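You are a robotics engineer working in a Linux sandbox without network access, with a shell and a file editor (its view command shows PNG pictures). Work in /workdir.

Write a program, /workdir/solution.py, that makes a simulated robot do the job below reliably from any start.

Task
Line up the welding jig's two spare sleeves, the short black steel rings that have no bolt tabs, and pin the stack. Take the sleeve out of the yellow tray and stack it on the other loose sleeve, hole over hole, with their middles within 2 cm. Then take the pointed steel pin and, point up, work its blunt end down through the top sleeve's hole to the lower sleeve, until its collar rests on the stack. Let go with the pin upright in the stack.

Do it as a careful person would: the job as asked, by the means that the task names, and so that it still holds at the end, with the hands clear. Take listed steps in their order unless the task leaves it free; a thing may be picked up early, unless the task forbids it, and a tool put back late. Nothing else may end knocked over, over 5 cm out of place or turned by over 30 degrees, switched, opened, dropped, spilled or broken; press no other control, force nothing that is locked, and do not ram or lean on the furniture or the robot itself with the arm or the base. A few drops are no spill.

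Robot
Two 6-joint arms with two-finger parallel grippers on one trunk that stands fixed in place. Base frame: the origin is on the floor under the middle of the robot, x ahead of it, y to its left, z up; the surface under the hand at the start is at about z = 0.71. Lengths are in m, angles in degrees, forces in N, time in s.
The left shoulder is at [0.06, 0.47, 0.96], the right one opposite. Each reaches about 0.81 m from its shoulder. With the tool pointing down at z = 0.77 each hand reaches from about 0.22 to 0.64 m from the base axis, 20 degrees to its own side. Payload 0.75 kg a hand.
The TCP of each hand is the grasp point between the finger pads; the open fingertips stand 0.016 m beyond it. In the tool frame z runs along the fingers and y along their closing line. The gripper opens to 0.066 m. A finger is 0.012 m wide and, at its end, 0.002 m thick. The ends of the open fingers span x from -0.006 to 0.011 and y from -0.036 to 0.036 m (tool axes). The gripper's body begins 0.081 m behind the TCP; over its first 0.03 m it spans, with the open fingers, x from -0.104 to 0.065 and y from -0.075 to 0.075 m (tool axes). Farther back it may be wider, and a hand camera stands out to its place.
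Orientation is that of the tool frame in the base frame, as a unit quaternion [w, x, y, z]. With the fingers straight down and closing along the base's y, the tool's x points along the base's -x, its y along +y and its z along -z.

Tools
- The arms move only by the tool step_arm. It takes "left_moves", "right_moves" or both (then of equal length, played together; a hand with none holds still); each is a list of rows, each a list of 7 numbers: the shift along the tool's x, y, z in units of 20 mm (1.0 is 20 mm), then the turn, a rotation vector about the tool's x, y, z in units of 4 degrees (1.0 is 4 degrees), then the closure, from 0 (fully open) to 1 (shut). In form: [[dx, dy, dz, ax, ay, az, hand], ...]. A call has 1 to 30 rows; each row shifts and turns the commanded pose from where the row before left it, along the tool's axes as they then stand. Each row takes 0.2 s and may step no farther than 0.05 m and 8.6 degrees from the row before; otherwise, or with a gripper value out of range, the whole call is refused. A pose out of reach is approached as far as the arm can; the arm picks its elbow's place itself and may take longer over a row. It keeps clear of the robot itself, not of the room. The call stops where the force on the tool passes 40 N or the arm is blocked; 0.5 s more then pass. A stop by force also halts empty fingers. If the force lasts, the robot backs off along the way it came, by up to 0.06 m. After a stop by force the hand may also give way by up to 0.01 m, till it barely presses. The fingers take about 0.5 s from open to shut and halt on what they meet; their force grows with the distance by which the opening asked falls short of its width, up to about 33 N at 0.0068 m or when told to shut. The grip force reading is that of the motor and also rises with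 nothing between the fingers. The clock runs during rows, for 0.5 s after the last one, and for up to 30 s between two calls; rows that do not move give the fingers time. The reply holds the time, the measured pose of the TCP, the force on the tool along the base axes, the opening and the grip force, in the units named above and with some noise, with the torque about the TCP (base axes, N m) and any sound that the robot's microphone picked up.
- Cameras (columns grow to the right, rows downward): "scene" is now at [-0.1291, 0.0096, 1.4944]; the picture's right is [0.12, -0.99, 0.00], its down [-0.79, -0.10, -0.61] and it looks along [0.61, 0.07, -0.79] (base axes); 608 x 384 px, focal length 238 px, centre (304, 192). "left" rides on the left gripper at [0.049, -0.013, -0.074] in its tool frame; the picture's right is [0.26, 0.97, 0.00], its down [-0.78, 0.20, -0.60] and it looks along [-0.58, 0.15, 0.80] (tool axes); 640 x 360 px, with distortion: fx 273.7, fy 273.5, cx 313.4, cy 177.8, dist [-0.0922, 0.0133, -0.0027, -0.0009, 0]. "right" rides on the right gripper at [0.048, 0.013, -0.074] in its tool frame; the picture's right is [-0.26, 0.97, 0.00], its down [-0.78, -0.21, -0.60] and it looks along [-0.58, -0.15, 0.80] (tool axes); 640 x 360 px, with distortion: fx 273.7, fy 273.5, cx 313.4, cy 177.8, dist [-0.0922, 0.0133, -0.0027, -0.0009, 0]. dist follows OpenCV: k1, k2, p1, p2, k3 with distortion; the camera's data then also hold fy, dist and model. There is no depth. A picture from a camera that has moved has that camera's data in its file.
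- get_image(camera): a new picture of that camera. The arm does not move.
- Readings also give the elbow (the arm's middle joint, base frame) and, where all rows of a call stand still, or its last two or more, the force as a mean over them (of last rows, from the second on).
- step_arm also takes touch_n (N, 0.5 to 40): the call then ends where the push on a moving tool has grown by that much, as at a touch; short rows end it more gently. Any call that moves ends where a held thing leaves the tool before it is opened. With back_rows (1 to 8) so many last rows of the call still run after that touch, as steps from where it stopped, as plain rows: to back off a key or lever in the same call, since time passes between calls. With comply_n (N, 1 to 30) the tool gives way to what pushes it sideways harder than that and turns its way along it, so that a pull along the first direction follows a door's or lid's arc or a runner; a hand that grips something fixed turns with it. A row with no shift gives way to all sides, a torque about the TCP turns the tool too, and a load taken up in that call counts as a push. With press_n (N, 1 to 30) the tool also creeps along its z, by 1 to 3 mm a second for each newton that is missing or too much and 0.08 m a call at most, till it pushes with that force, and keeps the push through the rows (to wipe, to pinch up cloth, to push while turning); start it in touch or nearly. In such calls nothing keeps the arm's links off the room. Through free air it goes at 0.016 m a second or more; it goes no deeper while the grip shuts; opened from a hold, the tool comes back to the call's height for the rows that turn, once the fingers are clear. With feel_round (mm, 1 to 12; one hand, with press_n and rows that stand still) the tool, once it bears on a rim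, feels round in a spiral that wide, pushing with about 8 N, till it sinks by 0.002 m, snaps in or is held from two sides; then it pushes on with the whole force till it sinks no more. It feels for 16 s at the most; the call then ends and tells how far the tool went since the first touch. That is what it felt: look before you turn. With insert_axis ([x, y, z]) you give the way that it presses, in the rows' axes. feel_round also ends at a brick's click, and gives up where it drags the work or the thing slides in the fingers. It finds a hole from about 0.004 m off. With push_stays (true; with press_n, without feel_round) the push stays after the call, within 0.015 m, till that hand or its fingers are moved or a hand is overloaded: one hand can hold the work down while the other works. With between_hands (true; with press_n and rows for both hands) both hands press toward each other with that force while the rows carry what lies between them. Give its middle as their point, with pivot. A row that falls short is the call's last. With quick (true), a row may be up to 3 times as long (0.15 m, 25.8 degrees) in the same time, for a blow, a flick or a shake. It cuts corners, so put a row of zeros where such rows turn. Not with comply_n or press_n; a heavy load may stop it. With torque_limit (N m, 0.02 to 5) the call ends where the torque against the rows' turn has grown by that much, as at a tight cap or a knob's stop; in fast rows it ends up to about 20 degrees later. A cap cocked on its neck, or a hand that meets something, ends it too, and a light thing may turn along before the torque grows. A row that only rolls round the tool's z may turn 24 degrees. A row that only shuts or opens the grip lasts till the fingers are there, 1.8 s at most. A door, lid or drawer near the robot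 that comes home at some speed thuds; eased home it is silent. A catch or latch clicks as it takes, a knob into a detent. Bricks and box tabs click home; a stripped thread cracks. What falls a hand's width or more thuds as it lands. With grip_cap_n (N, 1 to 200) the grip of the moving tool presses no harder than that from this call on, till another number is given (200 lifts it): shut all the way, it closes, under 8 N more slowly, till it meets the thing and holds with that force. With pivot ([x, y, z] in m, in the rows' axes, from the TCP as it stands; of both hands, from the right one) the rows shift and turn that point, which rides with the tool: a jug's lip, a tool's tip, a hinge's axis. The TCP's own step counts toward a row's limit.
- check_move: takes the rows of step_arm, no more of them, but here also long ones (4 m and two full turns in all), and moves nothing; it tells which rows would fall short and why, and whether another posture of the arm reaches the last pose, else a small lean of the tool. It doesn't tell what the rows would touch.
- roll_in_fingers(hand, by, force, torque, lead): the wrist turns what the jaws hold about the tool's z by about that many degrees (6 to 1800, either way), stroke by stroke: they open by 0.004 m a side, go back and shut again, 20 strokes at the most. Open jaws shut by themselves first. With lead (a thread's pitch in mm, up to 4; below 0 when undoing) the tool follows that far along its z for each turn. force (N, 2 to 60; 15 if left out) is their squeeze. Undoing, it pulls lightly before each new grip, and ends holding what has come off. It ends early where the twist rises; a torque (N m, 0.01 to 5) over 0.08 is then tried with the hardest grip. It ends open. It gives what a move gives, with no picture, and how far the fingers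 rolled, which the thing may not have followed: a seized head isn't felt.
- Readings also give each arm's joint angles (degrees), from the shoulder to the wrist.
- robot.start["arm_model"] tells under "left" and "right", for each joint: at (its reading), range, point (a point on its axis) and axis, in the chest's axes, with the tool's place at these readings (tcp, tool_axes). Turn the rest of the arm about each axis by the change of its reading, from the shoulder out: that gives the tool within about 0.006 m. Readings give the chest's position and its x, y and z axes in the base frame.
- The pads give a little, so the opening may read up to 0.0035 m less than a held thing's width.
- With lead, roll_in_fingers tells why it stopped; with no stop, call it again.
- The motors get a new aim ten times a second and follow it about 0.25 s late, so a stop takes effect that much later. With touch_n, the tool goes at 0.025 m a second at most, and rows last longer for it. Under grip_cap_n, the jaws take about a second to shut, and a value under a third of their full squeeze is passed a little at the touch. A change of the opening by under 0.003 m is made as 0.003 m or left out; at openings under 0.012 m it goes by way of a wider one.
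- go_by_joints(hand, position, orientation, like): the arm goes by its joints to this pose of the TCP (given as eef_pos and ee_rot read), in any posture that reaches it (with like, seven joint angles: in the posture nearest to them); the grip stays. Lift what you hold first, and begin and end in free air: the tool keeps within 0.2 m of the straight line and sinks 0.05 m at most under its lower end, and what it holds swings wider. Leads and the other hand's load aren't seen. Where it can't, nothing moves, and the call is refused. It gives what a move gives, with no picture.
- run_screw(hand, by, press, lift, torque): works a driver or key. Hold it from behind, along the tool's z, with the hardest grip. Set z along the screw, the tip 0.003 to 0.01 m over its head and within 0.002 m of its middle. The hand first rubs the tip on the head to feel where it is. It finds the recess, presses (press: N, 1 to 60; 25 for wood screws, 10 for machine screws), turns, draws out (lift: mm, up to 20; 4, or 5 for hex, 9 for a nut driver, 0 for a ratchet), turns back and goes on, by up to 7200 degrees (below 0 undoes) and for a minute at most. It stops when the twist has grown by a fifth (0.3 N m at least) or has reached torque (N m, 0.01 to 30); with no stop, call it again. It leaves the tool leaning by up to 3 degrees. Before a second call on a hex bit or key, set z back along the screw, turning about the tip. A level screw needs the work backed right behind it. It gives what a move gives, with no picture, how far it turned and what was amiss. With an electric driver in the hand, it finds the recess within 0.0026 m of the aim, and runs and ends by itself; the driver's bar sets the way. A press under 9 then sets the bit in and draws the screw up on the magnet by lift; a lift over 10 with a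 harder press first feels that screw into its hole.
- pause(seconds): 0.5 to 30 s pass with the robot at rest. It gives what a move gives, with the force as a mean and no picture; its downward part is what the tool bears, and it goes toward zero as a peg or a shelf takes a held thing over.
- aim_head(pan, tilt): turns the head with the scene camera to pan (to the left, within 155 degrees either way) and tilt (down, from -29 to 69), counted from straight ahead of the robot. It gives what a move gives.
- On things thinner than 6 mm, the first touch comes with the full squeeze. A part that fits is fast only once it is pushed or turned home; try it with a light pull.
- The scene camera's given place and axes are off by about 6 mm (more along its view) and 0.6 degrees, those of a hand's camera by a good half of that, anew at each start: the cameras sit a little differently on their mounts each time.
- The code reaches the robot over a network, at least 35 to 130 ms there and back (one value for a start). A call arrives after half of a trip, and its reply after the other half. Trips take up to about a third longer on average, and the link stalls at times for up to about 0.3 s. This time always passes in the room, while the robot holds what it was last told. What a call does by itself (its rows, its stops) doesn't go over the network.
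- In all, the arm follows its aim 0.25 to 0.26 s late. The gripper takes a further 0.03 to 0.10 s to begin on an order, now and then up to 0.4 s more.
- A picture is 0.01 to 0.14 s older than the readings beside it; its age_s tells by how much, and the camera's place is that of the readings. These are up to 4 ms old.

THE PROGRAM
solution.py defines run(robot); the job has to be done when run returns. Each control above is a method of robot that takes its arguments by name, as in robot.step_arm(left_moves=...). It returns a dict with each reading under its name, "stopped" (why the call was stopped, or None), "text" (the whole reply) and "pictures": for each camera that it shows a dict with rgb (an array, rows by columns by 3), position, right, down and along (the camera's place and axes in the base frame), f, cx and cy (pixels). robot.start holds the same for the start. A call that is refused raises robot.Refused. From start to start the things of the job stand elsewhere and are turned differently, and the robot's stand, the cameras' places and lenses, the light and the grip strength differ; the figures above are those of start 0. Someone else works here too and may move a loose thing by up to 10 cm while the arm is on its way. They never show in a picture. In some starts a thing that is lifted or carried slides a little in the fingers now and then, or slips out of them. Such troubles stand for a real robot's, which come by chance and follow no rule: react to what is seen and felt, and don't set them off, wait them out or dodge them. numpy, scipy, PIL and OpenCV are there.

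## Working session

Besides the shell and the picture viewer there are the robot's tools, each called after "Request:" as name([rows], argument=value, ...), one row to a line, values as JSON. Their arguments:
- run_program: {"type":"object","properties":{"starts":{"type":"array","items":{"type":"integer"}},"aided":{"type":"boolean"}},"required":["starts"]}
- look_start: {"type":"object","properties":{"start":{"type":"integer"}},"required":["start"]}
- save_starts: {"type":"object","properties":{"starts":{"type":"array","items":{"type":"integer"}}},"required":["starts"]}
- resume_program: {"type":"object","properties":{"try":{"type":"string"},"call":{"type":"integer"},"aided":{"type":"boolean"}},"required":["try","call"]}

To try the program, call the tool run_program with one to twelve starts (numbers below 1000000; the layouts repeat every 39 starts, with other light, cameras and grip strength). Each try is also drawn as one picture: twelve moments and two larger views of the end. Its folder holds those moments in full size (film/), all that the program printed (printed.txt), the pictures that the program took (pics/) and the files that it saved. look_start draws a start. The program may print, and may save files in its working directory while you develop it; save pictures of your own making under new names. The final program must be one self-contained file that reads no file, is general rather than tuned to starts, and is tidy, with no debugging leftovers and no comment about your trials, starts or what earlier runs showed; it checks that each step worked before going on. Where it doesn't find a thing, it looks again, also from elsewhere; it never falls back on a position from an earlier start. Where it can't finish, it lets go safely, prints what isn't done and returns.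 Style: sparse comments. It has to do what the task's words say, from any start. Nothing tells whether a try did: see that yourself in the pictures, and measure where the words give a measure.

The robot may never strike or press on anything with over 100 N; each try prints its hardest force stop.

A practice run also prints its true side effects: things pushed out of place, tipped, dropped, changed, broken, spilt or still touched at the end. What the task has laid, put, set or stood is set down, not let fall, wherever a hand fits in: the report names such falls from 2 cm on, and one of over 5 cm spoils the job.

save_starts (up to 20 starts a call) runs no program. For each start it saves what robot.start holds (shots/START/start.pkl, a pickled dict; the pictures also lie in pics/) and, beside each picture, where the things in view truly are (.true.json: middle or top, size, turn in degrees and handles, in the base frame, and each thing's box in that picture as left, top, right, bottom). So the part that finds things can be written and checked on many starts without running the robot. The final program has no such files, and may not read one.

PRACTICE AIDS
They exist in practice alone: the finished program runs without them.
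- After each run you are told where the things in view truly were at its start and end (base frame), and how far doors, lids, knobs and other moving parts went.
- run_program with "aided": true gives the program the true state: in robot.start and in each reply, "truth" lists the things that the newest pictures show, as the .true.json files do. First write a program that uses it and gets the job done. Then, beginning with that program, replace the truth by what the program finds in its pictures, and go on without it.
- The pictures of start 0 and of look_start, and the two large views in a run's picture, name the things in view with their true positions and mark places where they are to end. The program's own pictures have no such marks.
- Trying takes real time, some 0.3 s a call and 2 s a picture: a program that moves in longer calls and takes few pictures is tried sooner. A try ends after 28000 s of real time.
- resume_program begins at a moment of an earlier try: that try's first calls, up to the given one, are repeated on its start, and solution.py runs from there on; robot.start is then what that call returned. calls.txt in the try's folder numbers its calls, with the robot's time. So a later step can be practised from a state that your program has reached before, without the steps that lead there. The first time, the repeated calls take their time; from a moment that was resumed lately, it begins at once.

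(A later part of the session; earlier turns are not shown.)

```bash
cd /workdir; cat > solution.py <<'EOF'
import numpy as np, pickle
from scipy.spatial.transform import Rotation as Rot

def pose(r, h):
    q = r[h+'_ee_rot']
    return np.array(r[h+'_eef_pos']), Rot.from_quat([q[1],q[2],q[3],q[0]]).as_matrix()

DOWN = np.diag([-1.,1,-1])
def run(robot):
    r = robot.start
    print(r['truth'] if 'truth' in r else None)
    cmd = list(pose(r,'left'))
    log=[]
    def go(p, R, grip=0., extra=2, step=0.03):
        p=np.array(p)
        p0,R0=cmd
        rv=Rot.from_matrix(R0.T@R).as_rotvec()
        n=int(max(1,np.ceil(np.linalg.norm(p-p0)/step),np.ceil(np.degrees(np.linalg.norm(rv))/7)))
        rows=[];Rc=R0
        for i in range(n):
            rows.append(list(Rc.T@(p-p0)/n/0.02)+list(np.degrees(rv)/n/4)+[grip])
            Rc=Rc@Rot.from_rotvec(rv/n).as_matrix()
        rows+=[[0]*6+[grip]]*extra
        r=robot.step_arm(left_moves=[[float(x) for x in w] for w in rows])
        cmd[:]=[p,R]
        pp,RR=pose(r,'left')
        print('cmd',p,'err',np.round((pp-p)*1000,1),np.round(np.degrees(Rot.from_matrix(RR@R.T).as_rotvec()),2),r['left_ft_force'],r['stopped'],list(r.get('pictures',{})),r['time'])
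        return r
    def pic():
        r=robot.get_image(camera='left'); log.append(r); return r
    r=go([0.33,0.23,0.90],DOWN); print(r['text']); r=pic(); print(r['text'], r.keys())
    for p in ([0.33,0.23,0.84],[0.33,0.23,0.79],[0.33,0.23,0.77],[0.33,0.23,0.85],[0.50,0.18,0.85],[0.50,0.18,0.82],[0.53,0.18,0.82],[0.53,0.18,0.795],[0.53,0.18,0.85],[0.50,0.12,0.85],[0.50,0.12,0.80],[0.345,-0.02,0.85],[0.345,-0.086,0.85],[0.345,-0.086,0.80],[0.345,-0.086,0.77]):
        go(p,DOWN); pic()
    for i in range(3):
        go(cmd[0],DOWN)
    go([0.345,-0.086,0.85],DOWN,grip=1.,extra=4); pic()
    pickle.dump(log,open('log.pkl','wb'))
EOF
```

```text
(no output)
```

Request:
run_program(starts=[0], aided=true)

```text
start 0: the program ran to its end; ended at 32 s after 37 calls; force stops 0; side effects: none; picture: runs/004_start0/film.png
truly, at the start (base frame, m): spare bush middle [0.33, 0.23, 0.729], turned -90.0 degrees; spare bush middle [0.345, -0.086, 0.725], turned -35.0 degrees; locating pin middle [0.53, 0.18, 0.75], turned -90.0 degrees; pin tray middle [0.35, 0.23, 0.727], turned -90.0 degrees; shim middle [0.5, -0.215, 0.711], turned -65.0 degrees; gusset bracket middle [0.65, 0.2, 0.728], turned -78.0 degrees; shim middle [0.61, -0.275, 0.712], turned -125.0 degrees; front right hand clamp middle [0.773, -0.068, 1.195], turned to -0.0 degrees (shut 0.0, open 75.0)
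truly, at the end (base frame, m): spare bush middle [0.33, 0.23, 0.729], turned -90.0 degrees; spare bush middle [0.345, -0.086, 0.725], turned -35.0 degrees; locating pin middle [0.53, 0.18, 0.75], turned -90.0 degrees; shim middle [0.5, -0.215, 0.711], turned -65.0 degrees; pin tray middle [0.35, 0.23, 0.727], turned -90.0 degrees; shim middle [0.61, -0.275, 0.712], turned -125.0 degrees; gusset bracket middle [0.65, 0.2, 0.728], turned -78.0 degrees; front right hand clamp middle [0.773, -0.068, 1.195], turned to -0.0 degrees (shut 0.0, open 75.0)
truly, parts that move: front right hand clamp turns from 0 (shut) to 75 (open) degrees: -0 at the start, -0 to -0 on the way, -0 at the end
left_joint angles: [41.5, 9.4, 0.0, 111.5, 0.0, 60.4, 41.6]
left_elbow: [0.1411, 0.399, 1.246]
right_eef_pos: [0.3955, -0.1351, 0.9672]
right_ee_rot: [-0.004, -0.001, 1.0, -0.005]
right_ft_force: [1.3, 2.8, 1.3]
right_mean force: [1.57, 1.81, 1.62]
right_wrist_torque: [-0.16, 0.04, 0.0]
right_grip_width: 0.0659
right_finger_force: 0.0
right_joint angles: [45.0, 24.7, 0.0, 73.2, -0.2, 82.9, 44.9]
right_elbow: [0.187, -0.3431, 1.208]
left joints allow a turn about the tool's z of: [210.0, -130.0]
chest position: [0.0, 0.0001, 0.9599]
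chest axes: [[1.0, 0.0, 0.0], [0.0, 1.0, 0.0], [0.0, 0.0, 1.0]]
head pan, tilt: [7.0, 52.3]
taken dict_keys(['stopped', 'text', 'taken', 'truth', 'pictures'])
cmd [0.33 0.23 0.84] err [ 3.9 -2.7  7.5] [-0.69 -0.69  0.23] [1.3, 0.0, 6.1] None [] 3.5
cmd [0.33 0.23 0.79] err [ 4.2 -2.8  7.6] [-0.57 -0.69  0.23] [0.6, -1.6, 6.3] None [] 5.0
cmd [0.33 0.23 0.77] err [ 4.6 -3.2  8.4] [-0.57 -0.69  0.23] [0.6, -1.3, 7.0] None [] 6.3
cmd [0.33 0.23 0.85] err [-2.5  3.3 -8.2] [1.03 1.15 0.23] [0.2, 0.8, -10.7] None [] 8.0
cmd [0.5  0.18 0.85] err [-2.1 -0.9  4.4] [-0.34 -0.34  0.  ] [-17.4, 11.9, 0.5] None [] 10.3
cmd [0.5  0.18 0.82] err [ 0.8 -1.7  8.2] [-0.34 -0.69 -0.11] [2.4, -2.7, 4.1] None [] 11.7
cmd [0.53 0.18 0.82] err [-0.9 -1.5  3.6] [-0.23 -0.34  0.  ] [-20.0, 11.6, 1.3] None [] 13.2
cmd [0.53  0.18  0.795] err [ 1.4 -2.8  6.9] [-0.34 -0.46  0.  ] [-2.1, 0.5, 5.2] None [] 14.5
cmd [0.53 0.18 0.85] err [ -5.1   1.6 -22.3] [1.15 1.95 0.  ] [0.0, -1.8, -8.1] None [] 16.0
cmd [0.5  0.12 0.85] err [1.2 0.5 1.7] [-0.23 -0.34 -0.11] [-19.8, 16.9, -1.0] None [] 17.7
cmd [0.5  0.12 0.8 ] err [ 2.8 -1.   6.6] [-0.46 -0.57 -0.11] [3.0, -2.1, 4.9] None [] 19.2
cmd [ 0.345 -0.02   0.85 ] err [ 2.5  1.3 -0.7] [ 0.23 -0.34  0.  ] [-10.8, 20.1, -1.4] None [] 21.9
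cmd [ 0.345 -0.086  0.85 ] err [ 2.3 44.1  2.9] [ 0.   -0.46  0.  ] [-14.8, 27.4, -1.0] None [] 22.9
cmd [ 0.345 -0.086  0.8  ] err [ 3.7 41.4  6.6] [-0.34 -0.69  0.  ] [1.6, -2.3, 5.5] None [] 24.4
cmd [ 0.345 -0.086  0.77 ] err [ 3.5 41.2  6.2] [-0.34 -0.69  0.  ] [1.5, -1.3, 4.5] None [] 25.9
cmd [ 0.345 -0.086  0.77 ] err [ 3.4 41.4  5.7] [-0.34 -0.69 -0.11] [0.4, -0.1, 3.9] None [] 27.2
cmd [ 0.345 -0.086  0.77 ] err [ 3.5 41.3  5.5] [-0.23 -0.57 -0.11] [0.2, 0.5, 4.5] None [] 28.4
cmd [ 0.345 -0.086  0.77 ] err [ 3.4 41.4  5.1] [-0.23 -0.57 -0.11] [-0.4, 1.6, 4.1] None [] 29.6
cmd [ 0.345 -0.086  0.85 ] err [ -0.4  49.  -24.4] [2.52 0.69 0.  ] [0.4, -0.7, -8.3] None [] 31.6
```

```bash
cd /workdir; ls runs/004_start0 runs/004_start0/*/ | head -80; head -c 3000 runs/004_start0/printed.txt; head -20 runs/004_start0/calls.txt
```

```text
runs/004_start0:
calls.txt
film
film.png
log.pkl
pics
printed.txt
solution.py

runs/004_start0/film/:
00_0s.png
01_5s.png
02_5s.png
03_10s.png
04_10s.png
05_16s.png
06_16s.png
07_22s.png
08_22s.png
09_27s.png
10_27s.png
11_32s.png

runs/004_start0/pics/:
000_left.json
000_left.png
000_right.json
000_right.png
000_scene.json
000_scene.png
002_left.json
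002_left.png
004_left.json
004_left.png
006_left.json
006_left.png
009_left.json
009_left.png
011_left.json
011_left.png
014_left.json
014_left.png
016_left.json
016_left.png
018_left.json
018_left.png
020_left.json
020_left.png
023_left.json
023_left.png
025_left.json
025_left.png
027_left.json
027_left.png
030_left.json
030_left.png
032_left.json
032_left.png
034_left.json
034_left.png
036_left.json
036_left.png
042_left.json
042_left.png
[{'name': 'spare bush', 'centre': [0.33, 0.23, 0.729], 'size': [0.04, 0.04, 0.03], 'yaw': -90.0, 'tilt': 0, 'foot_top_z': [0.714, 0.744]}, {'name': 'spare bush', 'centre': [0.345, -0.086, 0.725], 'size': [0.04, 0.04, 0.03], 'yaw': -35.0, 'tilt': 0, 'foot_top_z': [0.71, 0.74]}, {'name': 'locating pin', 'centre': [0.53, 0.18, 0.75], 'size': [0.026, 0.026, 0.08], 'yaw': -90.0, 'tilt': 0, 'foot_top_z': [0.71, 0.79]}, {'name': 'pin tray', 'centre': [0.35, 0.23, 0.727], 'size': [0.152, 0.2, 0.035], 'yaw': -90.0, 'tilt': 0, 'foot_top_z': [0.71, 0.745]}, {'name': 'shim', 'centre': [0.5, -0.215, 0.711], 'size': [0.06, 0.04, 0.003], 'yaw': -65.0, 'tilt': 0, 'foot_top_z': [0.71, 0.713]}, {'name': 'gusset bracket', 'centre': [0.65, 0.2, 0.728], 'size': [0.08, 0.05, 0.036], 'yaw': -78.0, 'tilt': 0, 'foot_top_z': [0.71, 0.746]}, {'name': 'shim', 'centre': [0.61, -0.275, 0.712], 'size': [0.06, 0.04, 0.005], 'yaw': -125.0, 'tilt': 0, 'foot_top_z': [0.71, 0.715]}, {'name': 'front right hand clamp', 'centre': [0.773, -0.068, 1.195], 'handles': [[0.747, -0.071, 1.31]], 'moves': 'turns', 'axis': [0.09, -1.0, 0.0], 'pivot': [0.701, -0.075, 1.175], 'now': -0.0, 'shut_open': [0.0, 75.0]}]
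cmd [0.33 0.23 0.9 ] err [ 0.5  1.  -6.9] [0.8  0.92 0.23] [12.8, -10.6, -1.6] None [] 1.8
time: 1.8
left_eef_pos: [0.3305, 0.231, 0.8931]
left_ee_rot: [-0.008, -0.002, 1.0, 0.007]
left_ft_force: [12.8, -10.6, -1.6]
left_mean force: [11.78, -9.18, -3.14]
left_wrist_torque: [0.14, 0.27, 0.0]
left_grip_width: 0.0659
left_finger_force: 0.0
left_joint angles: [41.5, 9.4, 0.0, 111.5, 0.0, 60.4, 41.6]
left_elbow: [0.1411, 0.399, 1.246]
right_eef_pos: [0.3955, -0.1351, 0.9672]
right_ee_rot: [-0.004, -0.001, 1.0, -0.005]
right_ft_force: [1.3, 2.8, 1.3]
right_mean force: [1.57, 1.81, 1.62]
right_wrist_torque: [-0.16, 0.04, 0.0]
right_grip_width: 0.0659
right_finger_force: 0.0
right_joint angles: [45.0, 24.7, 0.0, 73.2, -0.2, 82.9, 44.9]
right_elbow: [0.187, -0.3431, 1.208]
left joints allow a turn about the tool's z of: [210.0, -130.0]
chest position: [0.0, 0.0001, 0.9599]
chest axes: [[1.0, 0.0, 0.0], [0.0, 1.0, 0.0], [0.0, 0.0, 1.0]]
head pan, tilt: [7.0, 52.3]
taken dict_keys(['stopped', 'text', 'taken', 'truth', 'pictures'])
cmd [0.33 0.23 0.84] err [ 3.9 -2.7  7.5] [-0.69 -0.69  0.23] [1.3, 0.0, 6.1] None [] 3.5
cmd [0.33 0.23 0.79] err [ 4.2 -2.8  7.6] [-0.57 -0.69  0.23] [0.6, -1.6, 6.3] None [] 5.0
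cmd [0.33 0.23 0.77] err [ 4.6 -3.2  8.4] [-0.57 -0.69  0.23] [0.6, -1.3, 7.0] None [] 6.3
cmd [0.33 0.23 0.85] err [-2.5  3.3 -8.2] [1.03 1.15 0.23] [0.2, 0.8, -10.7] None [] 8.0
cmd [0.5  0.18 0.85] err [-2.1 -0.9  4.4] [-0.34 -0.34  0.  ] [-17.4, 11.9, 0.5] None [] 10.3
cmd [0.5  0.18 0.82] err [ 0.8 -1.7  8.2] [-0.34 -0.69 -0.11] [2.4, -2.7, 4.1] None [] 11.7
cmd [0.53 0.18 0.82] err [-0.9 -1.5  3.6] [-0.23 -0.34  0.  ] [-20.0, 11.6, 1.3] None [] 13.2
cmd [0.53  0.18  0.795] err [ 1.4 -2.8  6.9] [-0.34 -0.46  0.  ] [-2.1, 0.5, 5.2] None [] 14.5
cmd [0.53 0.18 0.85] err [ -5.1   1.6 -22.31 1.8 s step_arm
2 1.9 s get_image
3 3.5 s step_arm
4 3.6 s get_image
5 5.0 s step_arm
6 5.0 s get_image
7 6.3 s step_arm
8 6.3 s get_image
9 8.0 s step_arm
10 8.1 s get_image
11 10.3 s step_arm
12 10.3 s get_image
13 11.7 s step_arm
14 11.8 s get_image
15 13.2 s step_arm
16 13.3 s get_image
17 14.5 s step_arm
18 14.6 s get_image
19 16.0 s step_arm
20 16.1 s get_image
```

View /workdir/runs/004_start0/film.png

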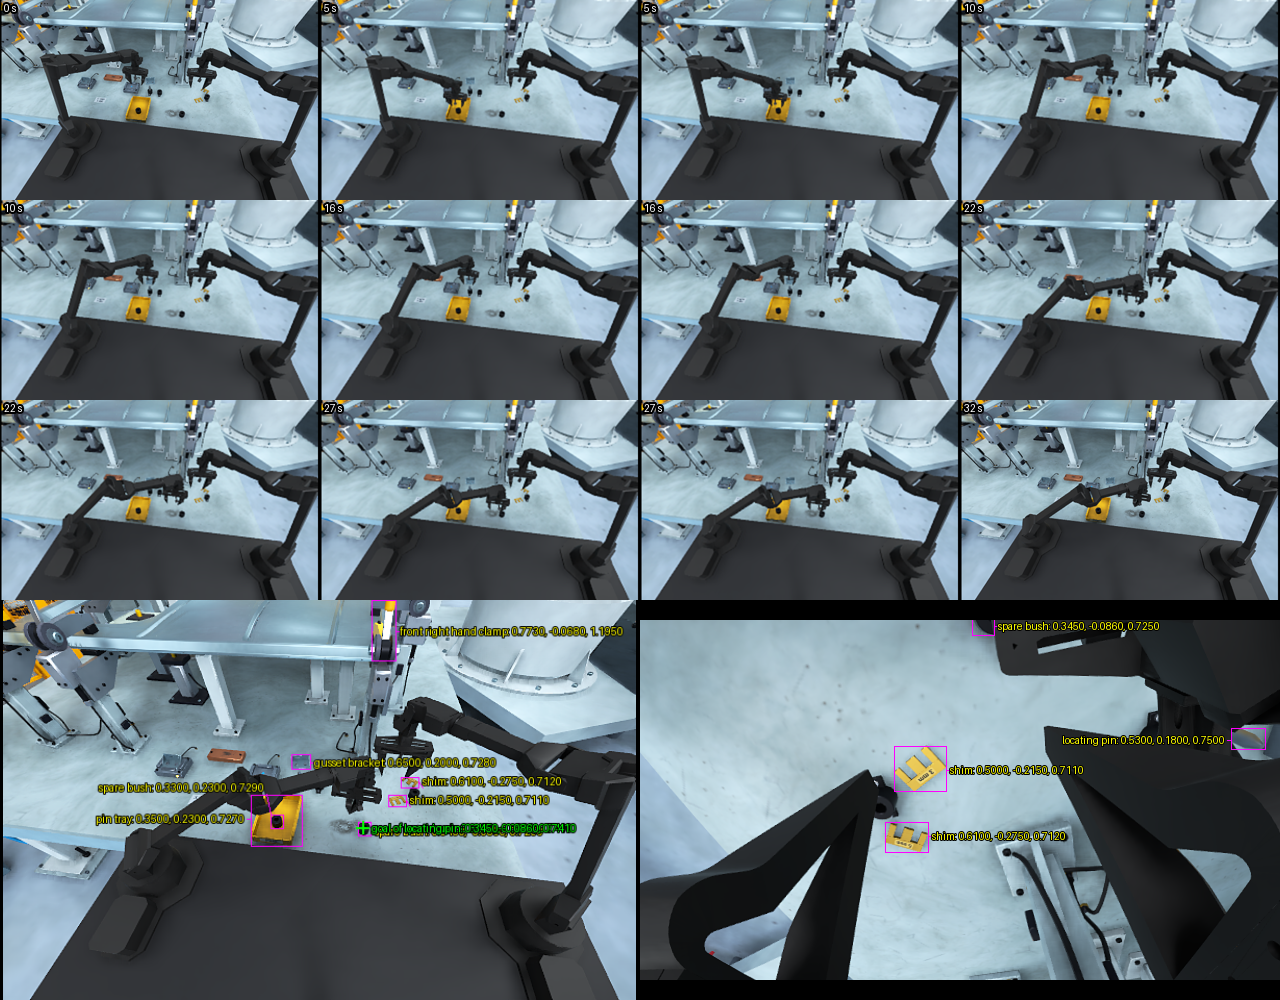

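```bash
cd /workdir; cat > mont.py <<'EOF'
import cv2,sys,numpy as np
def mont(ims,cols,out,gamma=1.0,scale=1.0):
    ims=[cv2.imread(i) if isinstance(i,str) else i for i in ims]
    h=max(i.shape[0] for i in ims);w=max(i.shape[1] for i in ims)
    ims=[cv2.copyMakeBorder(i,0,h-i.shape[0],0,w-i.shape[1],cv2.BORDER_CONSTANT) for i in ims]
    while len(ims)%cols: ims.append(np.zeros_like(ims[0]))
    m=np.vstack([np.hstack(ims[i:i+cols]) for i in range(0,len(ims),cols)])
    if gamma!=1: m=(255*(m/255.)**gamma).astype(np.uint8)
    if scale!=1: m=cv2.resize(m,None,fx=scale,fy=scale,interpolation=cv2.INTER_CUBIC if scale>1 else cv2.INTER_AREA)
    cv2.imwrite(out,m)
if __name__=='__main__':
    mont(sys.argv[4:],int(sys.argv[2]),sys.argv[1],float(sys.argv[3]))
EOF
P=runs/004_start0/pics; python3 mont.py v/a.png 3 0.7 $P/{002,004,009,014,016,020,027,036,042}_left.png
```

```text
(no output)
```

View /workdir/v/a.png

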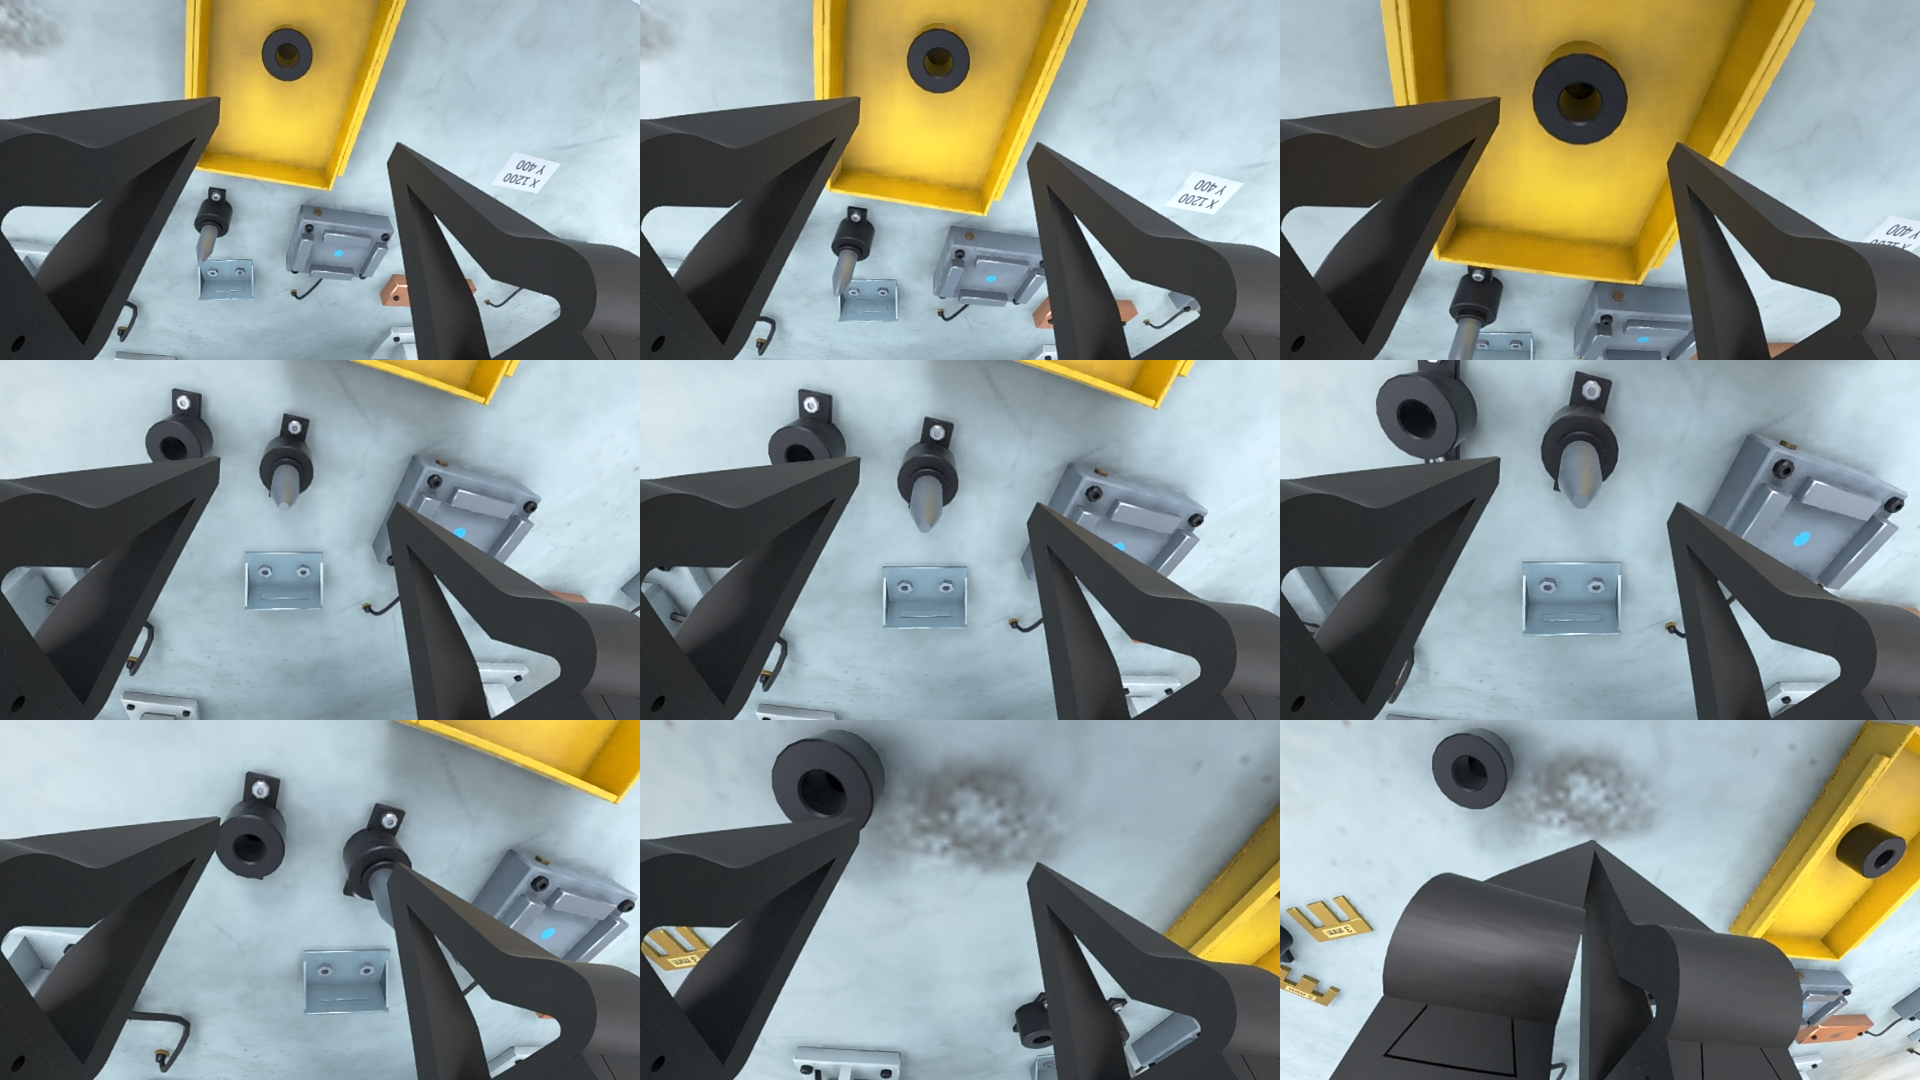

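```bash
cd /workdir; cat > lib0.py <<'EOF'
import cv2,json,numpy as np
from scipy.spatial.transform import Rotation as Rot
def load(path):
    d=json.load(open(path+'.json')); d['rgb']=cv2.imread(path+'.png')[:,:,::-1].copy(); return d
def RT(d): return np.array([d['right'],d['down'],d['along']]).T, np.array(d['position'])
def proj(d,P,R=None,t=None):
    if R is None: R,t=RT(d)
    X=(np.atleast_2d(P)-t)@R
    x,y=X[:,0]/X[:,2],X[:,1]/X[:,2]
    k=d.get('dist',[0]*5); r2=x*x+y*y; g=1+k[0]*r2+k[1]*r2*r2
    return np.c_[d['f']*(x*g+2*k[2]*x*y+k[3]*(r2+2*x*x))+d['cx'], d.get('fy',d['f'])*(y*g+k[2]*(r2+2*y*y)+2*k[3]*x*y)+d['cy']]
def circ(c,r,n=60):
    a=np.linspace(0,2*np.pi,n); return np.array(c)+np.c_[r*np.cos(a),r*np.sin(a),0*a]
def draw(im,uv,col=(0,0,255),s=1):
    if np.abs(uv).max()<3000: cv2.polylines(im,[np.round(((uv+.5)*s-.5)*16).astype(np.int32)],False,col,1,cv2.LINE_AA,4)
EOF
python3 -c "
from lib0 import *
from mont import mont
ims=[]
for n in ('002','009','020','027','036','042'):
    d=load('runs/004_start0/pics/%s_left'%n); im=d['rgb'][:,:,::-1].copy()
    for c,r in (([.33,.23,.744],.02),([.33,.23,.744],.009),([.345,-.086,.74],.02),([.53,.18,.79],.002),([.53,.18,.74],.02)):
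        draw(im,proj(d,circ(c,r)))
    T=np.array([[-1,-1],[1,-1],[1,1],[-1,1],[-1,-1]])*[.1,.076]+[.35,.23]
    for a,b in zip(T,T[1:]):
        L=np.c_[np.linspace(a,b,20),np.full(20,.745)]; draw(im,proj(d,L))
    ims.append(im)
mont(ims,3,'v/a.png',.8)
a=cv2.imread('runs/004_start0/pics/009_left.png')[30:160,235:365];b=cv2.imread('runs/004_start0/pics/020_left.png')[20:150,235:365];c=cv2.imread('runs/004_start0/pics/036_left.png')[0:130,120:250]
mont([a,b,c],3,'v/b.png',.6,4)
"
```

```text
(no output)
```

View /workdir/v/a.png

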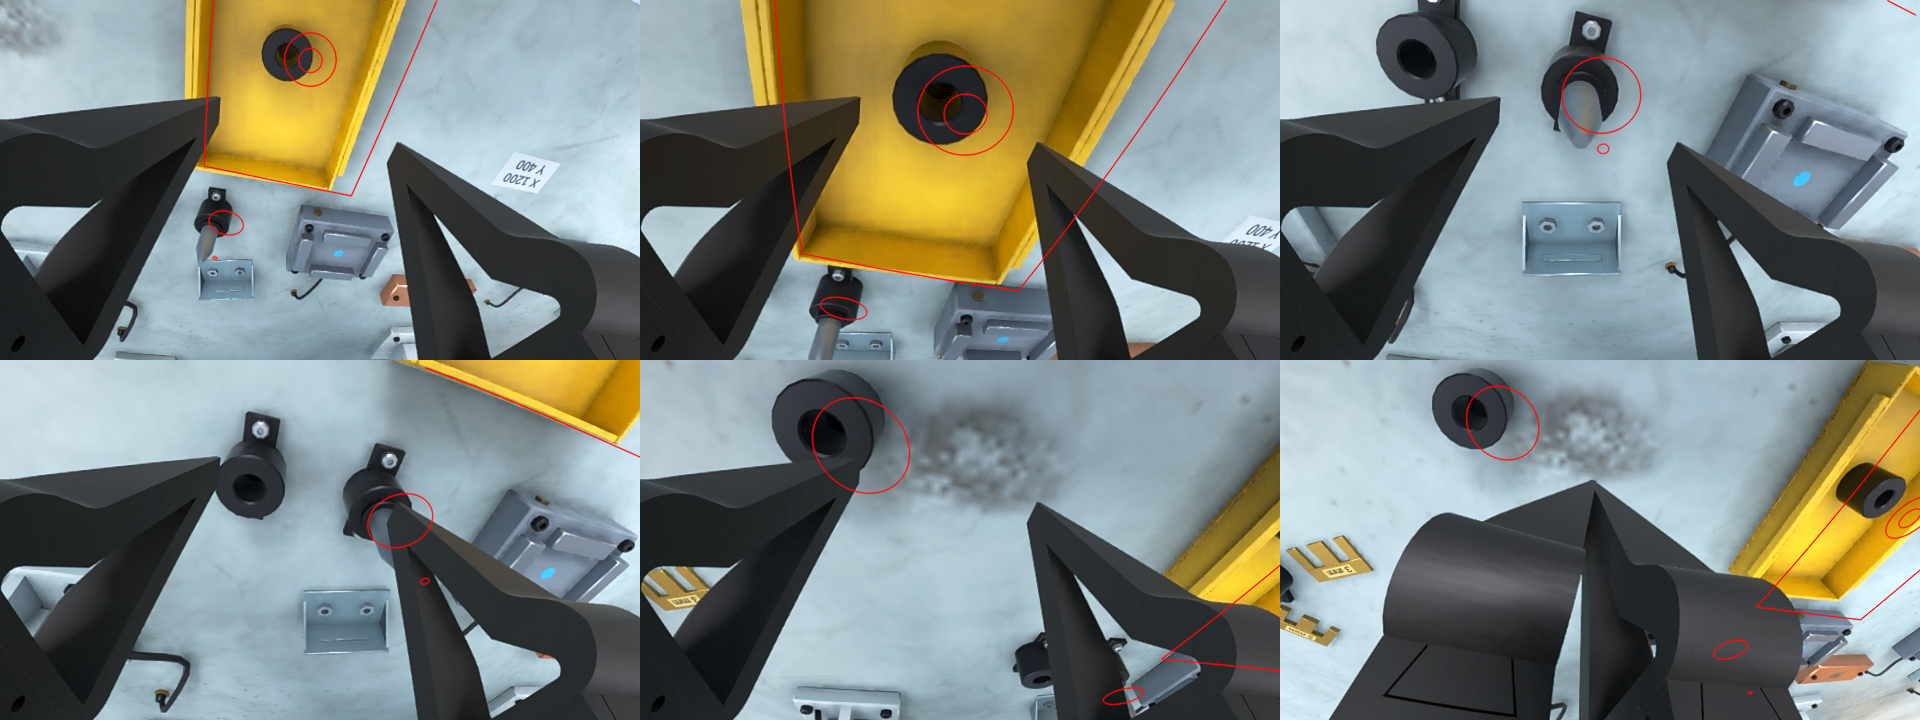

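View /workdir/v/b.png

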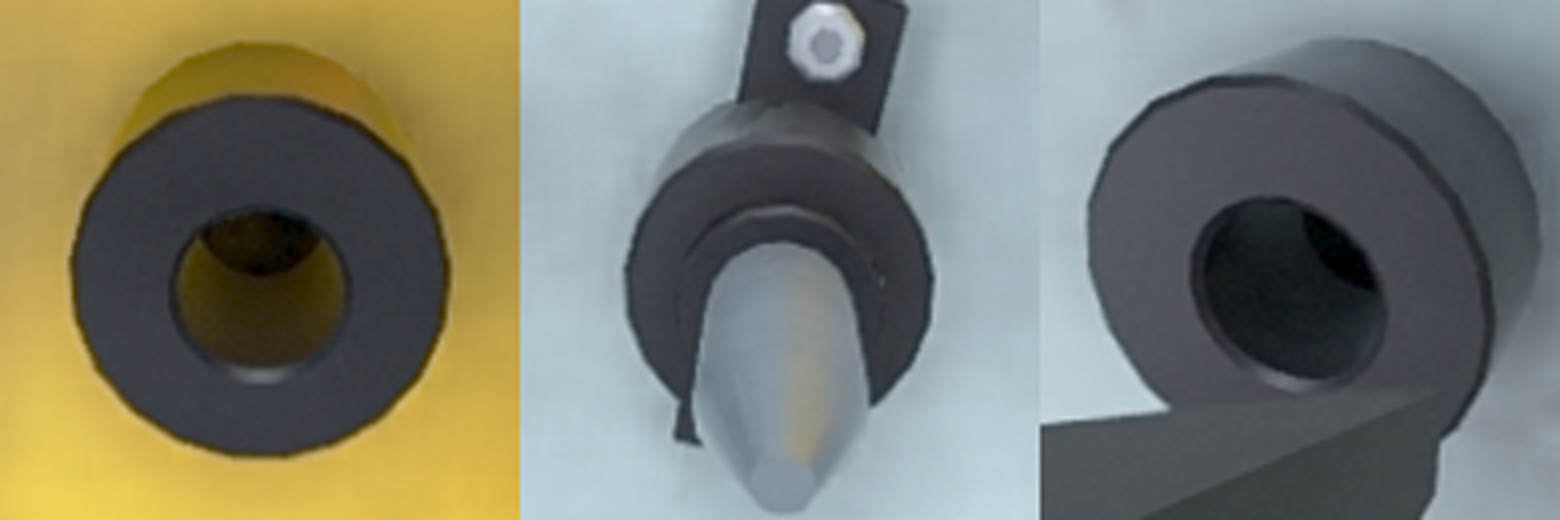

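```bash
cd /workdir; cat > kin.py <<'EOF'
import numpy as np
from scipy.spatial.transform import Rotation as Rot
def rot(v): return Rot.from_rotvec(v).as_matrix()
def rotvec(R): return Rot.from_matrix(R).as_rotvec()
class Kin:
    def __init__(s, start, side):
        m = start['arm_model'][side]; use=[0,1,3,4,5,6]
        chest=np.array(start['chest position'])
        s.q0=np.radians(m['at'])[use]; s.pt=np.array(m['point'])[use]+chest
        s.ax=np.array(m['axis'])[use]; s.ax/=np.linalg.norm(s.ax,axis=1)[:,None]
        s.p0=np.array(m['tcp'])+chest; s.R0=Rot.from_matrix(np.array(m['tool_axes']).T).as_matrix()
    def fk(s,q,jac=False):
        R=np.eye(3);t=np.zeros(3);A=[];P=[]
        for a,p,d in zip(s.ax,s.pt,q-s.q0):
            A.append(R@a);P.append(R@p+t)
            E=rot(a*d); t=t+R@(p-E@p); R=R@E
        p=R@s.p0+t; R=R@s.R0
        if jac:
            A=np.array(A); return p,R,np.vstack([np.cross(A,p-np.array(P)).T,A.T])
        return p,R
    def ik(s,p,R,q):
        q=np.array(q,float)
        for i in range(50):
            pp,RR,J=s.fk(q,True); e=np.r_[p-pp,rotvec(R@RR.T)]
            if np.abs(e).max()<1e-6: break
            d=np.linalg.solve(J.T@J+1e-6*np.eye(6),J.T@e); q+=d*min(1,.3/np.abs(d).max())
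        return q
def pose(r, h):
    q = r[h+'_ee_rot']
    return np.array(r[h+'_eef_pos']), Rot.from_quat([q[1],q[2],q[3],q[0]]).as_matrix()
def joints(r,h): return np.radians(r[h+'_joint angles'])[[0,1,3,4,5,6]]
def aim(p,lean,side='left'):
    sh=np.array([.06,.47 if side=='left' else -.47]); d=np.array(p[:2])-sh; az=np.arctan2(d[1],d[0])
    return rot([0,0,az])@rot([0,-np.radians(lean),0])@np.diag([-1.,1,-1])
EOF
cat > solution.py <<'EOF'
import sys; sys.path.insert(0,'/workdir')
import numpy as np, pickle
from kin import *
np.set_printoptions(suppress=True,linewidth=200,precision=2)
def run(robot):
    r = robot.start
    K=Kin(r,'left')
    cmd = list(pose(r,'left'))
    log=[]
    def go(p, R, grip=0., extra=1, step=0.03, tag=''):
        p=np.array(p)
        p0,R0=cmd
        rv=rotvec(R0.T@R)
        n=int(max(1,np.ceil(np.linalg.norm(p-p0)/step),np.ceil(np.degrees(np.linalg.norm(rv))/7)))
        rows=[];Rc=R0
        for i in range(n):
            rows.append(list(Rc.T@(p-p0)/n/0.02)+list(np.degrees(rv)/n/4)+[grip])
            Rc=Rc@rot(rv/n)
        rows+=[[0]*6+[grip]]*extra
        r=robot.step_arm(left_moves=[[float(x) for x in w] for w in rows])
        cmd[:]=[p,R]
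        pp,RR=pose(r,'left'); q=joints(r,'left')
        qc=K.ik(p,R,q); qm=K.ik(pp,RR,q)
        print(tag,'qc',np.degrees(qc),'q-qc',np.degrees(qm-qc),'qm-q',np.degrees(qm-q),'F',r['left_ft_force'],r['time'],r['stopped'] or '')
        log.append((tag,p,R,r))
        return qc
    p=[.40,.10,.86]
    q=go(p,aim(p,30))
    for j in range(6):
        for d in [.3]*7+[-.3]*10+[.3]*3:
            q[j]+=np.radians(d*(1 if j<3 else 2))
            go(*K.fk(q),tag='j%d'%j)
    for i in range(4):
        r=robot.pause(seconds=3); print(r['left_eef_pos'],r['left_joint angles'])
    pickle.dump(log,open('log.pkl','wb'))
EOF
```

```text
(no output)
```

Request:
run_program(starts=[0], aided=true)

```text
start 0: the program ran to its end; ended at 136 s after 125 calls; force stops 0; side effects: none; picture: runs/005_start0/film.png
truly, at the start (base frame, m): spare bush middle [0.33, 0.23, 0.729], turned -90.0 degrees; spare bush middle [0.345, -0.086, 0.725], turned -35.0 degrees; locating pin middle [0.53, 0.18, 0.75], turned -90.0 degrees; pin tray middle [0.35, 0.23, 0.727], turned -90.0 degrees; shim middle [0.5, -0.215, 0.711], turned -65.0 degrees; gusset bracket middle [0.65, 0.2, 0.728], turned -78.0 degrees; shim middle [0.61, -0.275, 0.712], turned -125.0 degrees; front right hand clamp middle [0.773, -0.068, 1.195], turned to -0.0 degrees (shut 0.0, open 75.0)
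truly, at the end (base frame, m): spare bush middle [0.33, 0.23, 0.729], turned -90.0 degrees; spare bush middle [0.345, -0.086, 0.725], turned -35.0 degrees; locating pin middle [0.53, 0.18, 0.75], turned -90.0 degrees; pin tray middle [0.35, 0.23, 0.727], turned -90.0 degrees; shim middle [0.5, -0.215, 0.711], turned -65.0 degrees; gusset bracket middle [0.65, 0.2, 0.728], turned -78.0 degrees; shim middle [0.61, -0.275, 0.712], turned -125.0 degrees; front right hand clamp middle [0.773, -0.068, 1.195], turned to -0.0 degrees (shut 0.0, open 75.0)
truly, parts that move: front right hand clamp turns from 0 (shut) to 75 (open) degrees: -0 at the start, -0 to -0 on the way, -0 at the end
8] q-qc [ 0.04  0.25 -0.07 -0.4   0.15  0.23] qm-q [ 0.07  0.05 -0.05 -0.12 -0.01  0.11] F [-0.7, 0.8, -1.5] 109.1 
j5 qc [ 47.43  21.59 106.22  -0.02  22.24   3.58] q-qc [ 0.01  0.23 -0.08 -0.24  0.27  0.07] qm-q [ 0.04  0.02 -0.06  0.15  0.01 -0.05] F [-3.3, 3.6, -2.4] 110.1 
j5 qc [ 47.43  21.59 106.22  -0.02  22.24   2.98] q-qc [ 0.04  0.23 -0.15 -0.39  0.43  0.18] qm-q [ 0.07  0.02 -0.03 -0.1   0.07  0.07] F [-4.0, 3.5, -2.1] 111.1 
j5 qc [ 47.43  21.59 106.22  -0.02  22.24   2.38] q-qc [ 0.01  0.24 -0.17 -0.08  0.43  0.08] qm-q [ 0.04  0.03 -0.05  0.1   0.06 -0.04] F [-3.7, 3.7, 0.3] 112.1 
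j5 qc [ 47.43  21.59 106.22  -0.02  22.24   1.78] q-qc [-0.02  0.26 -0.25  0.1   0.53 -0.13] qm-q [ 0.01  0.05 -0.13  0.18  0.17 -0.25] F [-3.4, 3.9, -0.3] 113.1 
j5 qc [ 47.43  21.59 106.22  -0.02  22.24   1.18] q-qc [ 0.    0.23 -0.15 -0.94  0.18  0.92] qm-q [ 0.03  0.02 -0.04  0.05  0.02  0.01] F [2.6, -2.3, 1.5] 114.1 
j5 qc [ 47.43  21.59 106.22  -0.02  22.24   0.58] q-qc [ 0.    0.24 -0.18 -0.86  0.21  1.35] qm-q [-0.07  0.03 -0.06  0.13  0.05 -0.07] F [2.6, -0.6, 0.7] 115.1 
j5 qc [ 47.43  21.59 106.22  -0.02  22.24  -0.02] q-qc [ 0.05  0.23 -0.2  -0.29  0.29  0.15] qm-q [-0.02  0.03 -0.08 -0.11  0.13  0.13] F [-1.2, 0.0, -0.3] 116.1 
j5 qc [ 47.43  21.59 106.22  -0.02  22.24  -0.62] q-qc [ 0.05  0.23 -0.21 -0.21  0.34  0.15] qm-q [-0.02  0.02 -0.09 -0.03  0.18  0.13] F [2.6, -3.1, -0.4] 117.1 
j5 qc [ 47.43  21.59 106.22  -0.02  22.24  -1.22] q-qc [ 0.07  0.2  -0.1  -0.66  0.15  0.61] qm-q [-0.   -0.01  0.02 -0.18 -0.01  0.29] F [0.6, -0.4, 0.1] 118.1 
j5 qc [ 47.43  21.59 106.22  -0.02  22.24  -1.82] q-qc [ 0.07  0.21 -0.12 -0.65  0.19  0.78] qm-q [-0.   -0.   -0.   -0.17  0.03  0.16] F [-0.8, 1.2, -0.3] 119.1 
j5 qc [ 47.43  21.59 106.22  -0.02  22.24  -1.22] q-qc [ 0.04  0.22 -0.16 -0.08  0.24 -0.16] qm-q [ 0.07  0.01 -0.04 -0.09  0.08  0.12] F [0.6, -2.7, 0.4] 120.1 
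j5 qc [ 47.43  21.59 106.22  -0.02  22.24  -0.62] q-qc [ 0.01  0.21 -0.13  0.13  0.19 -0.81] qm-q [ 0.04  0.   -0.01  0.12  0.03 -0.12] F [1.8, -1.7, 0.6] 121.1 
j5 qc [ 47.43  21.59 106.22  -0.02  22.24  -0.02] q-qc [ 0.04  0.23 -0.16 -0.18  0.24 -0.11] qm-q [ 0.07  0.02 -0.04 -0.1   0.08  0.08] F [2.3, -1.8, 1.3] 122.1 
[0.3998, 0.1002, 0.8585] [47.4, 21.8, 0.0, 106.1, -0.1, 22.4, -0.2]
[0.3998, 0.1002, 0.8584] [47.4, 21.8, 0.0, 106.2, -0.1, 22.3, -0.2]
[0.3999, 0.1003, 0.8584] [47.4, 21.8, 0.0, 106.2, -0.1, 22.3, -0.2]
[0.3999, 0.1003, 0.8585] [47.4, 21.8, 0.0, 106.2, -0.1, 22.3, -0.2]
```

```bash
cd /workdir; cut -c1-4,50-200 runs/005_start0/printed.txt | sed 's/qm-q \[[^]]*\]//' | head -62
```

```text
 qc -qc [-0.11 -0.83 -0.38 -1.33  0.52  1.17]  F [1.8, -1.6, 7.5] 2.4 
j0 q q-qc [-0.31 -0.7  -0.25 -0.23  0.37  0.05]  F [-1.8, 2.3, 3.8] 3.4 
j0 q q-qc [-0.14 -0.63 -0.25 -0.58  0.28  0.38]  F [3.2, -2.4, 5.4] 4.4 
j0 q q-qc [-0.12 -0.64 -0.24 -0.93  0.29  0.88]  F [0.7, 1.0, 5.1] 5.4 
j0 q q-qc [-0.17 -0.63 -0.25 -0.9   0.41  0.73]  F [0.8, 1.1, 4.6] 6.4 
j0 q q-qc [-0.09 -0.61 -0.23 -1.23  0.37  1.12]  F [1.6, -0.4, 4.9] 7.4 
j0 q q-qc [-0.24 -0.54 -0.25 -0.72  0.58  0.74]  F [-3.6, 5.1, 2.0] 8.4 
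j0 q q-qc [-0.22 -0.54 -0.25 -0.53  0.53  0.37]  F [-2.6, 5.1, 3.1] 9.4 
j0 q q-qc [ 0.07 -0.55 -0.23 -0.36  0.52 -0.04]  F [-6.5, 3.9, 3.0] 10.4 
j0 q q-qc [ 0.05 -0.51 -0.19 -0.28  0.09 -0.05]  F [1.7, -3.7, 4.9] 11.4 
j0 q q-qc [ 0.23 -0.55 -0.08 -1.03 -0.01  0.82]  F [-2.4, 1.5, 3.5] 12.4 
j0 q q-qc [ 0.09 -0.52 -0.15 -0.31  0.13 -0.22]  F [-2.6, 2.3, 3.2] 13.3 
j0 q q-qc [ 0.15 -0.48 -0.18 -0.43  0.17 -0.09]  F [-1.4, 0.3, 2.7] 14.3 
j0 q q-qc [ 0.01 -0.54 -0.08  0.19  0.48 -0.57]  F [-4.7, 3.6, 1.2] 15.3 
j0 q q-qc [ 0.08 -0.47 -0.17  0.25  0.49 -0.47]  F [-2.4, 1.3, 3.7] 16.3 
j0 q q-qc [ 0.18 -0.51 -0.09 -0.04  0.39 -0.18]  F [-4.1, 4.0, 1.9] 17.3 
j0 q q-qc [ 0.15 -0.48 -0.07 -0.21  0.42 -0.26]  F [-7.1, 6.5, 2.3] 18.3 
j0 q q-qc [ 0.15 -0.49 -0.11  0.09  0.31 -0.42]  F [-2.1, 0.1, 4.7] 19.3 
j0 q q-qc [-0.12 -0.48 -0.09 -0.19  0.28  0.21]  F [0.6, 1.0, 4.4] 20.3 
j0 q q-qc [-0.25 -0.41 -0.2  -0.16  0.44  0.13]  F [-2.0, 2.5, 2.0] 21.3 
j0 q q-qc [-0.15 -0.4  -0.18 -0.85  0.45  0.95]  F [-3.9, 6.8, 1.9] 22.3 
j1 q q-qc [-0.22 -0.7  -0.15 -0.24  0.37 -0.  ]  F [-1.3, 1.1, 4.4] 23.3 
j1 q q-qc [-0.15 -0.79 -0.12 -0.57 -0.07  0.34]  F [1.5, -0.8, 5.5] 24.3 
j1 q q-qc [-0.06 -0.92 -0.08 -0.83 -0.01  0.8 ]  F [0.4, 1.2, 4.7] 25.3 
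j1 q q-qc [-0.05 -0.81 -0.06 -0.57  0.19  0.27]  F [-3.3, 4.3, 2.4] 26.3 
j1 q q-qc [-0.03 -0.8  -0.04 -0.67  0.14  0.43]  F [-2.1, 2.4, 5.3] 27.3 
j1 q q-qc [-0.05 -0.89  0.03 -0.56  0.2   0.32]  F [-2.4, 5.0, 3.3] 28.3 
j1 q q-qc [-0.03 -0.79 -0.   -0.65  0.11  0.45]  F [-1.5, 2.8, 5.9] 29.3 
j1 q q-qc [-0.03 -0.44 -0.13 -0.7   0.46  0.55]  F [-3.4, 5.1, 2.1] 30.3 
j1 q q-qc [-0.02 -0.17 -0.08 -0.4   0.48  0.42]  F [-2.3, 3.1, 0.9] 31.2 
j1 q q-qc [-0.05  0.1  -0.03 -0.75  0.41  0.68]  F [-2.3, 5.2, -1.9] 32.2 
j1 q q-qc [-0.04  0.42 -0.14 -0.15  0.56 -0.19]  F [-0.1, 1.3, -1.4] 33.2 
j1 q q-qc [-0.01  0.72 -0.08 -0.53  0.04  0.38]  F [6.6, -6.8, -3.4] 34.3 
j1 q q-qc [ 0.01  0.99 -0.08 -0.7   0.2   0.55]  F [6.2, -4.9, -4.3] 35.3 
j1 q q-qc [-0.03  1.25 -0.06 -0.56  0.35  0.43]  F [3.2, -1.3, -7.8] 36.3 
j1 q q-qc [-0.01  1.44 -0.06 -1.24  0.17  1.08]  F [9.4, -8.6, -5.3] 37.3 
j1 q q-qc [ 0.06  1.57 -0.11 -1.32  0.39  1.21]  F [5.1, -3.8, -9.4] 38.3 
j1 q q-qc [ 0.07  1.52 -0.11 -1.17  0.06  1.15]  F [11.0, -10.5, -5.0] 39.3 
j1 q q-qc [ 0.07  1.18 -0.05 -0.84  0.04  0.36]  F [8.8, -10.1, -5.3] 40.3 
j1 q q-qc [ 0.03  0.87 -0.1  -0.5   0.16  0.19]  F [5.9, -7.0, -4.0] 41.3 
j1 q q-qc [ 0.03  0.58 -0.12 -0.45  0.27  0.26]  F [0.8, -1.9, -2.2] 42.3 
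j2 q q-qc [ 0.1   0.53 -0.34 -1.36  0.39  1.13]  F [3.2, -2.4, -2.6] 43.3 
j2 q q-qc [ 0.08  0.53 -0.28 -1.23  0.14  1.  ]  F [6.5, -8.2, -0.3] 44.3 
j2 q q-qc [ 0.09  0.51 -0.43 -0.91  0.33  0.8 ]  F [2.6, -2.6, -2.0] 45.3 
j2 q q-qc [ 0.06  0.52 -0.48 -0.64  0.28  0.53]  F [6.4, -6.6, -0.1] 46.3 
j2 q q-qc [ 0.04  0.52 -0.41 -0.15  0.09  0.16]  F [5.9, -6.0, 0.2] 47.4 
j2 q q-qc [ 0.    0.49 -0.31  0.21  0.08 -0.55]  F [5.6, -8.0, -2.5] 48.3 
j2 q q-qc [-0.    0.49 -0.16  0.15 -0.09 -0.45]  F [6.7, -8.1, -0.7] 49.3 
j2 q q-qc [-0.04  0.46  0.18  0.2  -0.11 -0.54]  F [-4.6, 3.7, -3.1] 50.3 
j2 q q-qc [-0.08  0.47 -0.    0.25  0.37 -0.61]  F [-5.6, 4.9, -2.7] 51.3 
j2 q q-qc [-0.05  0.45  0.26 -0.45 -0.02  0.32]  F [-2.6, 4.2, -2.1] 52.3 
j2 q q-qc [-0.05  0.43  0.11 -0.66  0.37  0.64]  F [-4.0, 6.1, -3.9] 53.3 
j2 q q-qc [-0.08  0.47  0.3  -0.63  0.15  0.66]  F [-2.1, 3.3, -1.4] 54.3 
j2 q q-qc [-0.07  0.4   0.19 -0.62  0.1   0.72]  F [-4.6, 6.1, -2.9] 55.3 
j2 q q-qc [-0.09  0.5  -0.02 -0.62  0.56  0.33]  F [-4.3, 3.5, -1.8] 56.3 
j2 q q-qc [-0.08  0.46  0.26  0.04  0.39 -0.21]  F [-5.3, 2.9, -4.3] 57.3 
j2 q q-qc [-0.11  0.46  0.26  0.08  0.4  -0.21]  F [-2.9, 3.3, -1.6] 58.3 
j2 q q-qc [-0.02  0.43  0.22 -0.39  0.35  0.11]  F [-2.2, 4.1, -1.7] 59.3 
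j2 q q-qc [-0.09  0.44 -0.12  0.15  0.28 -0.3 ]  F [1.0, -1.0, -2.0] 60.3 
j2 q q-qc [-0.02  0.41 -0.41 -0.85  0.33  0.59]  F [6.3, -3.0, -0.9] 61.3 
j2 q q-qc [-0.06  0.4  -0.45 -0.53  0.16  0.45]  F [4.7, -3.9, -0.9] 62.3 
j3 q q-qc [-0.03  0.39 -0.07 -0.38  0.02  0.01]  F [6.7, -7.1, -0.3] 63.3 
```

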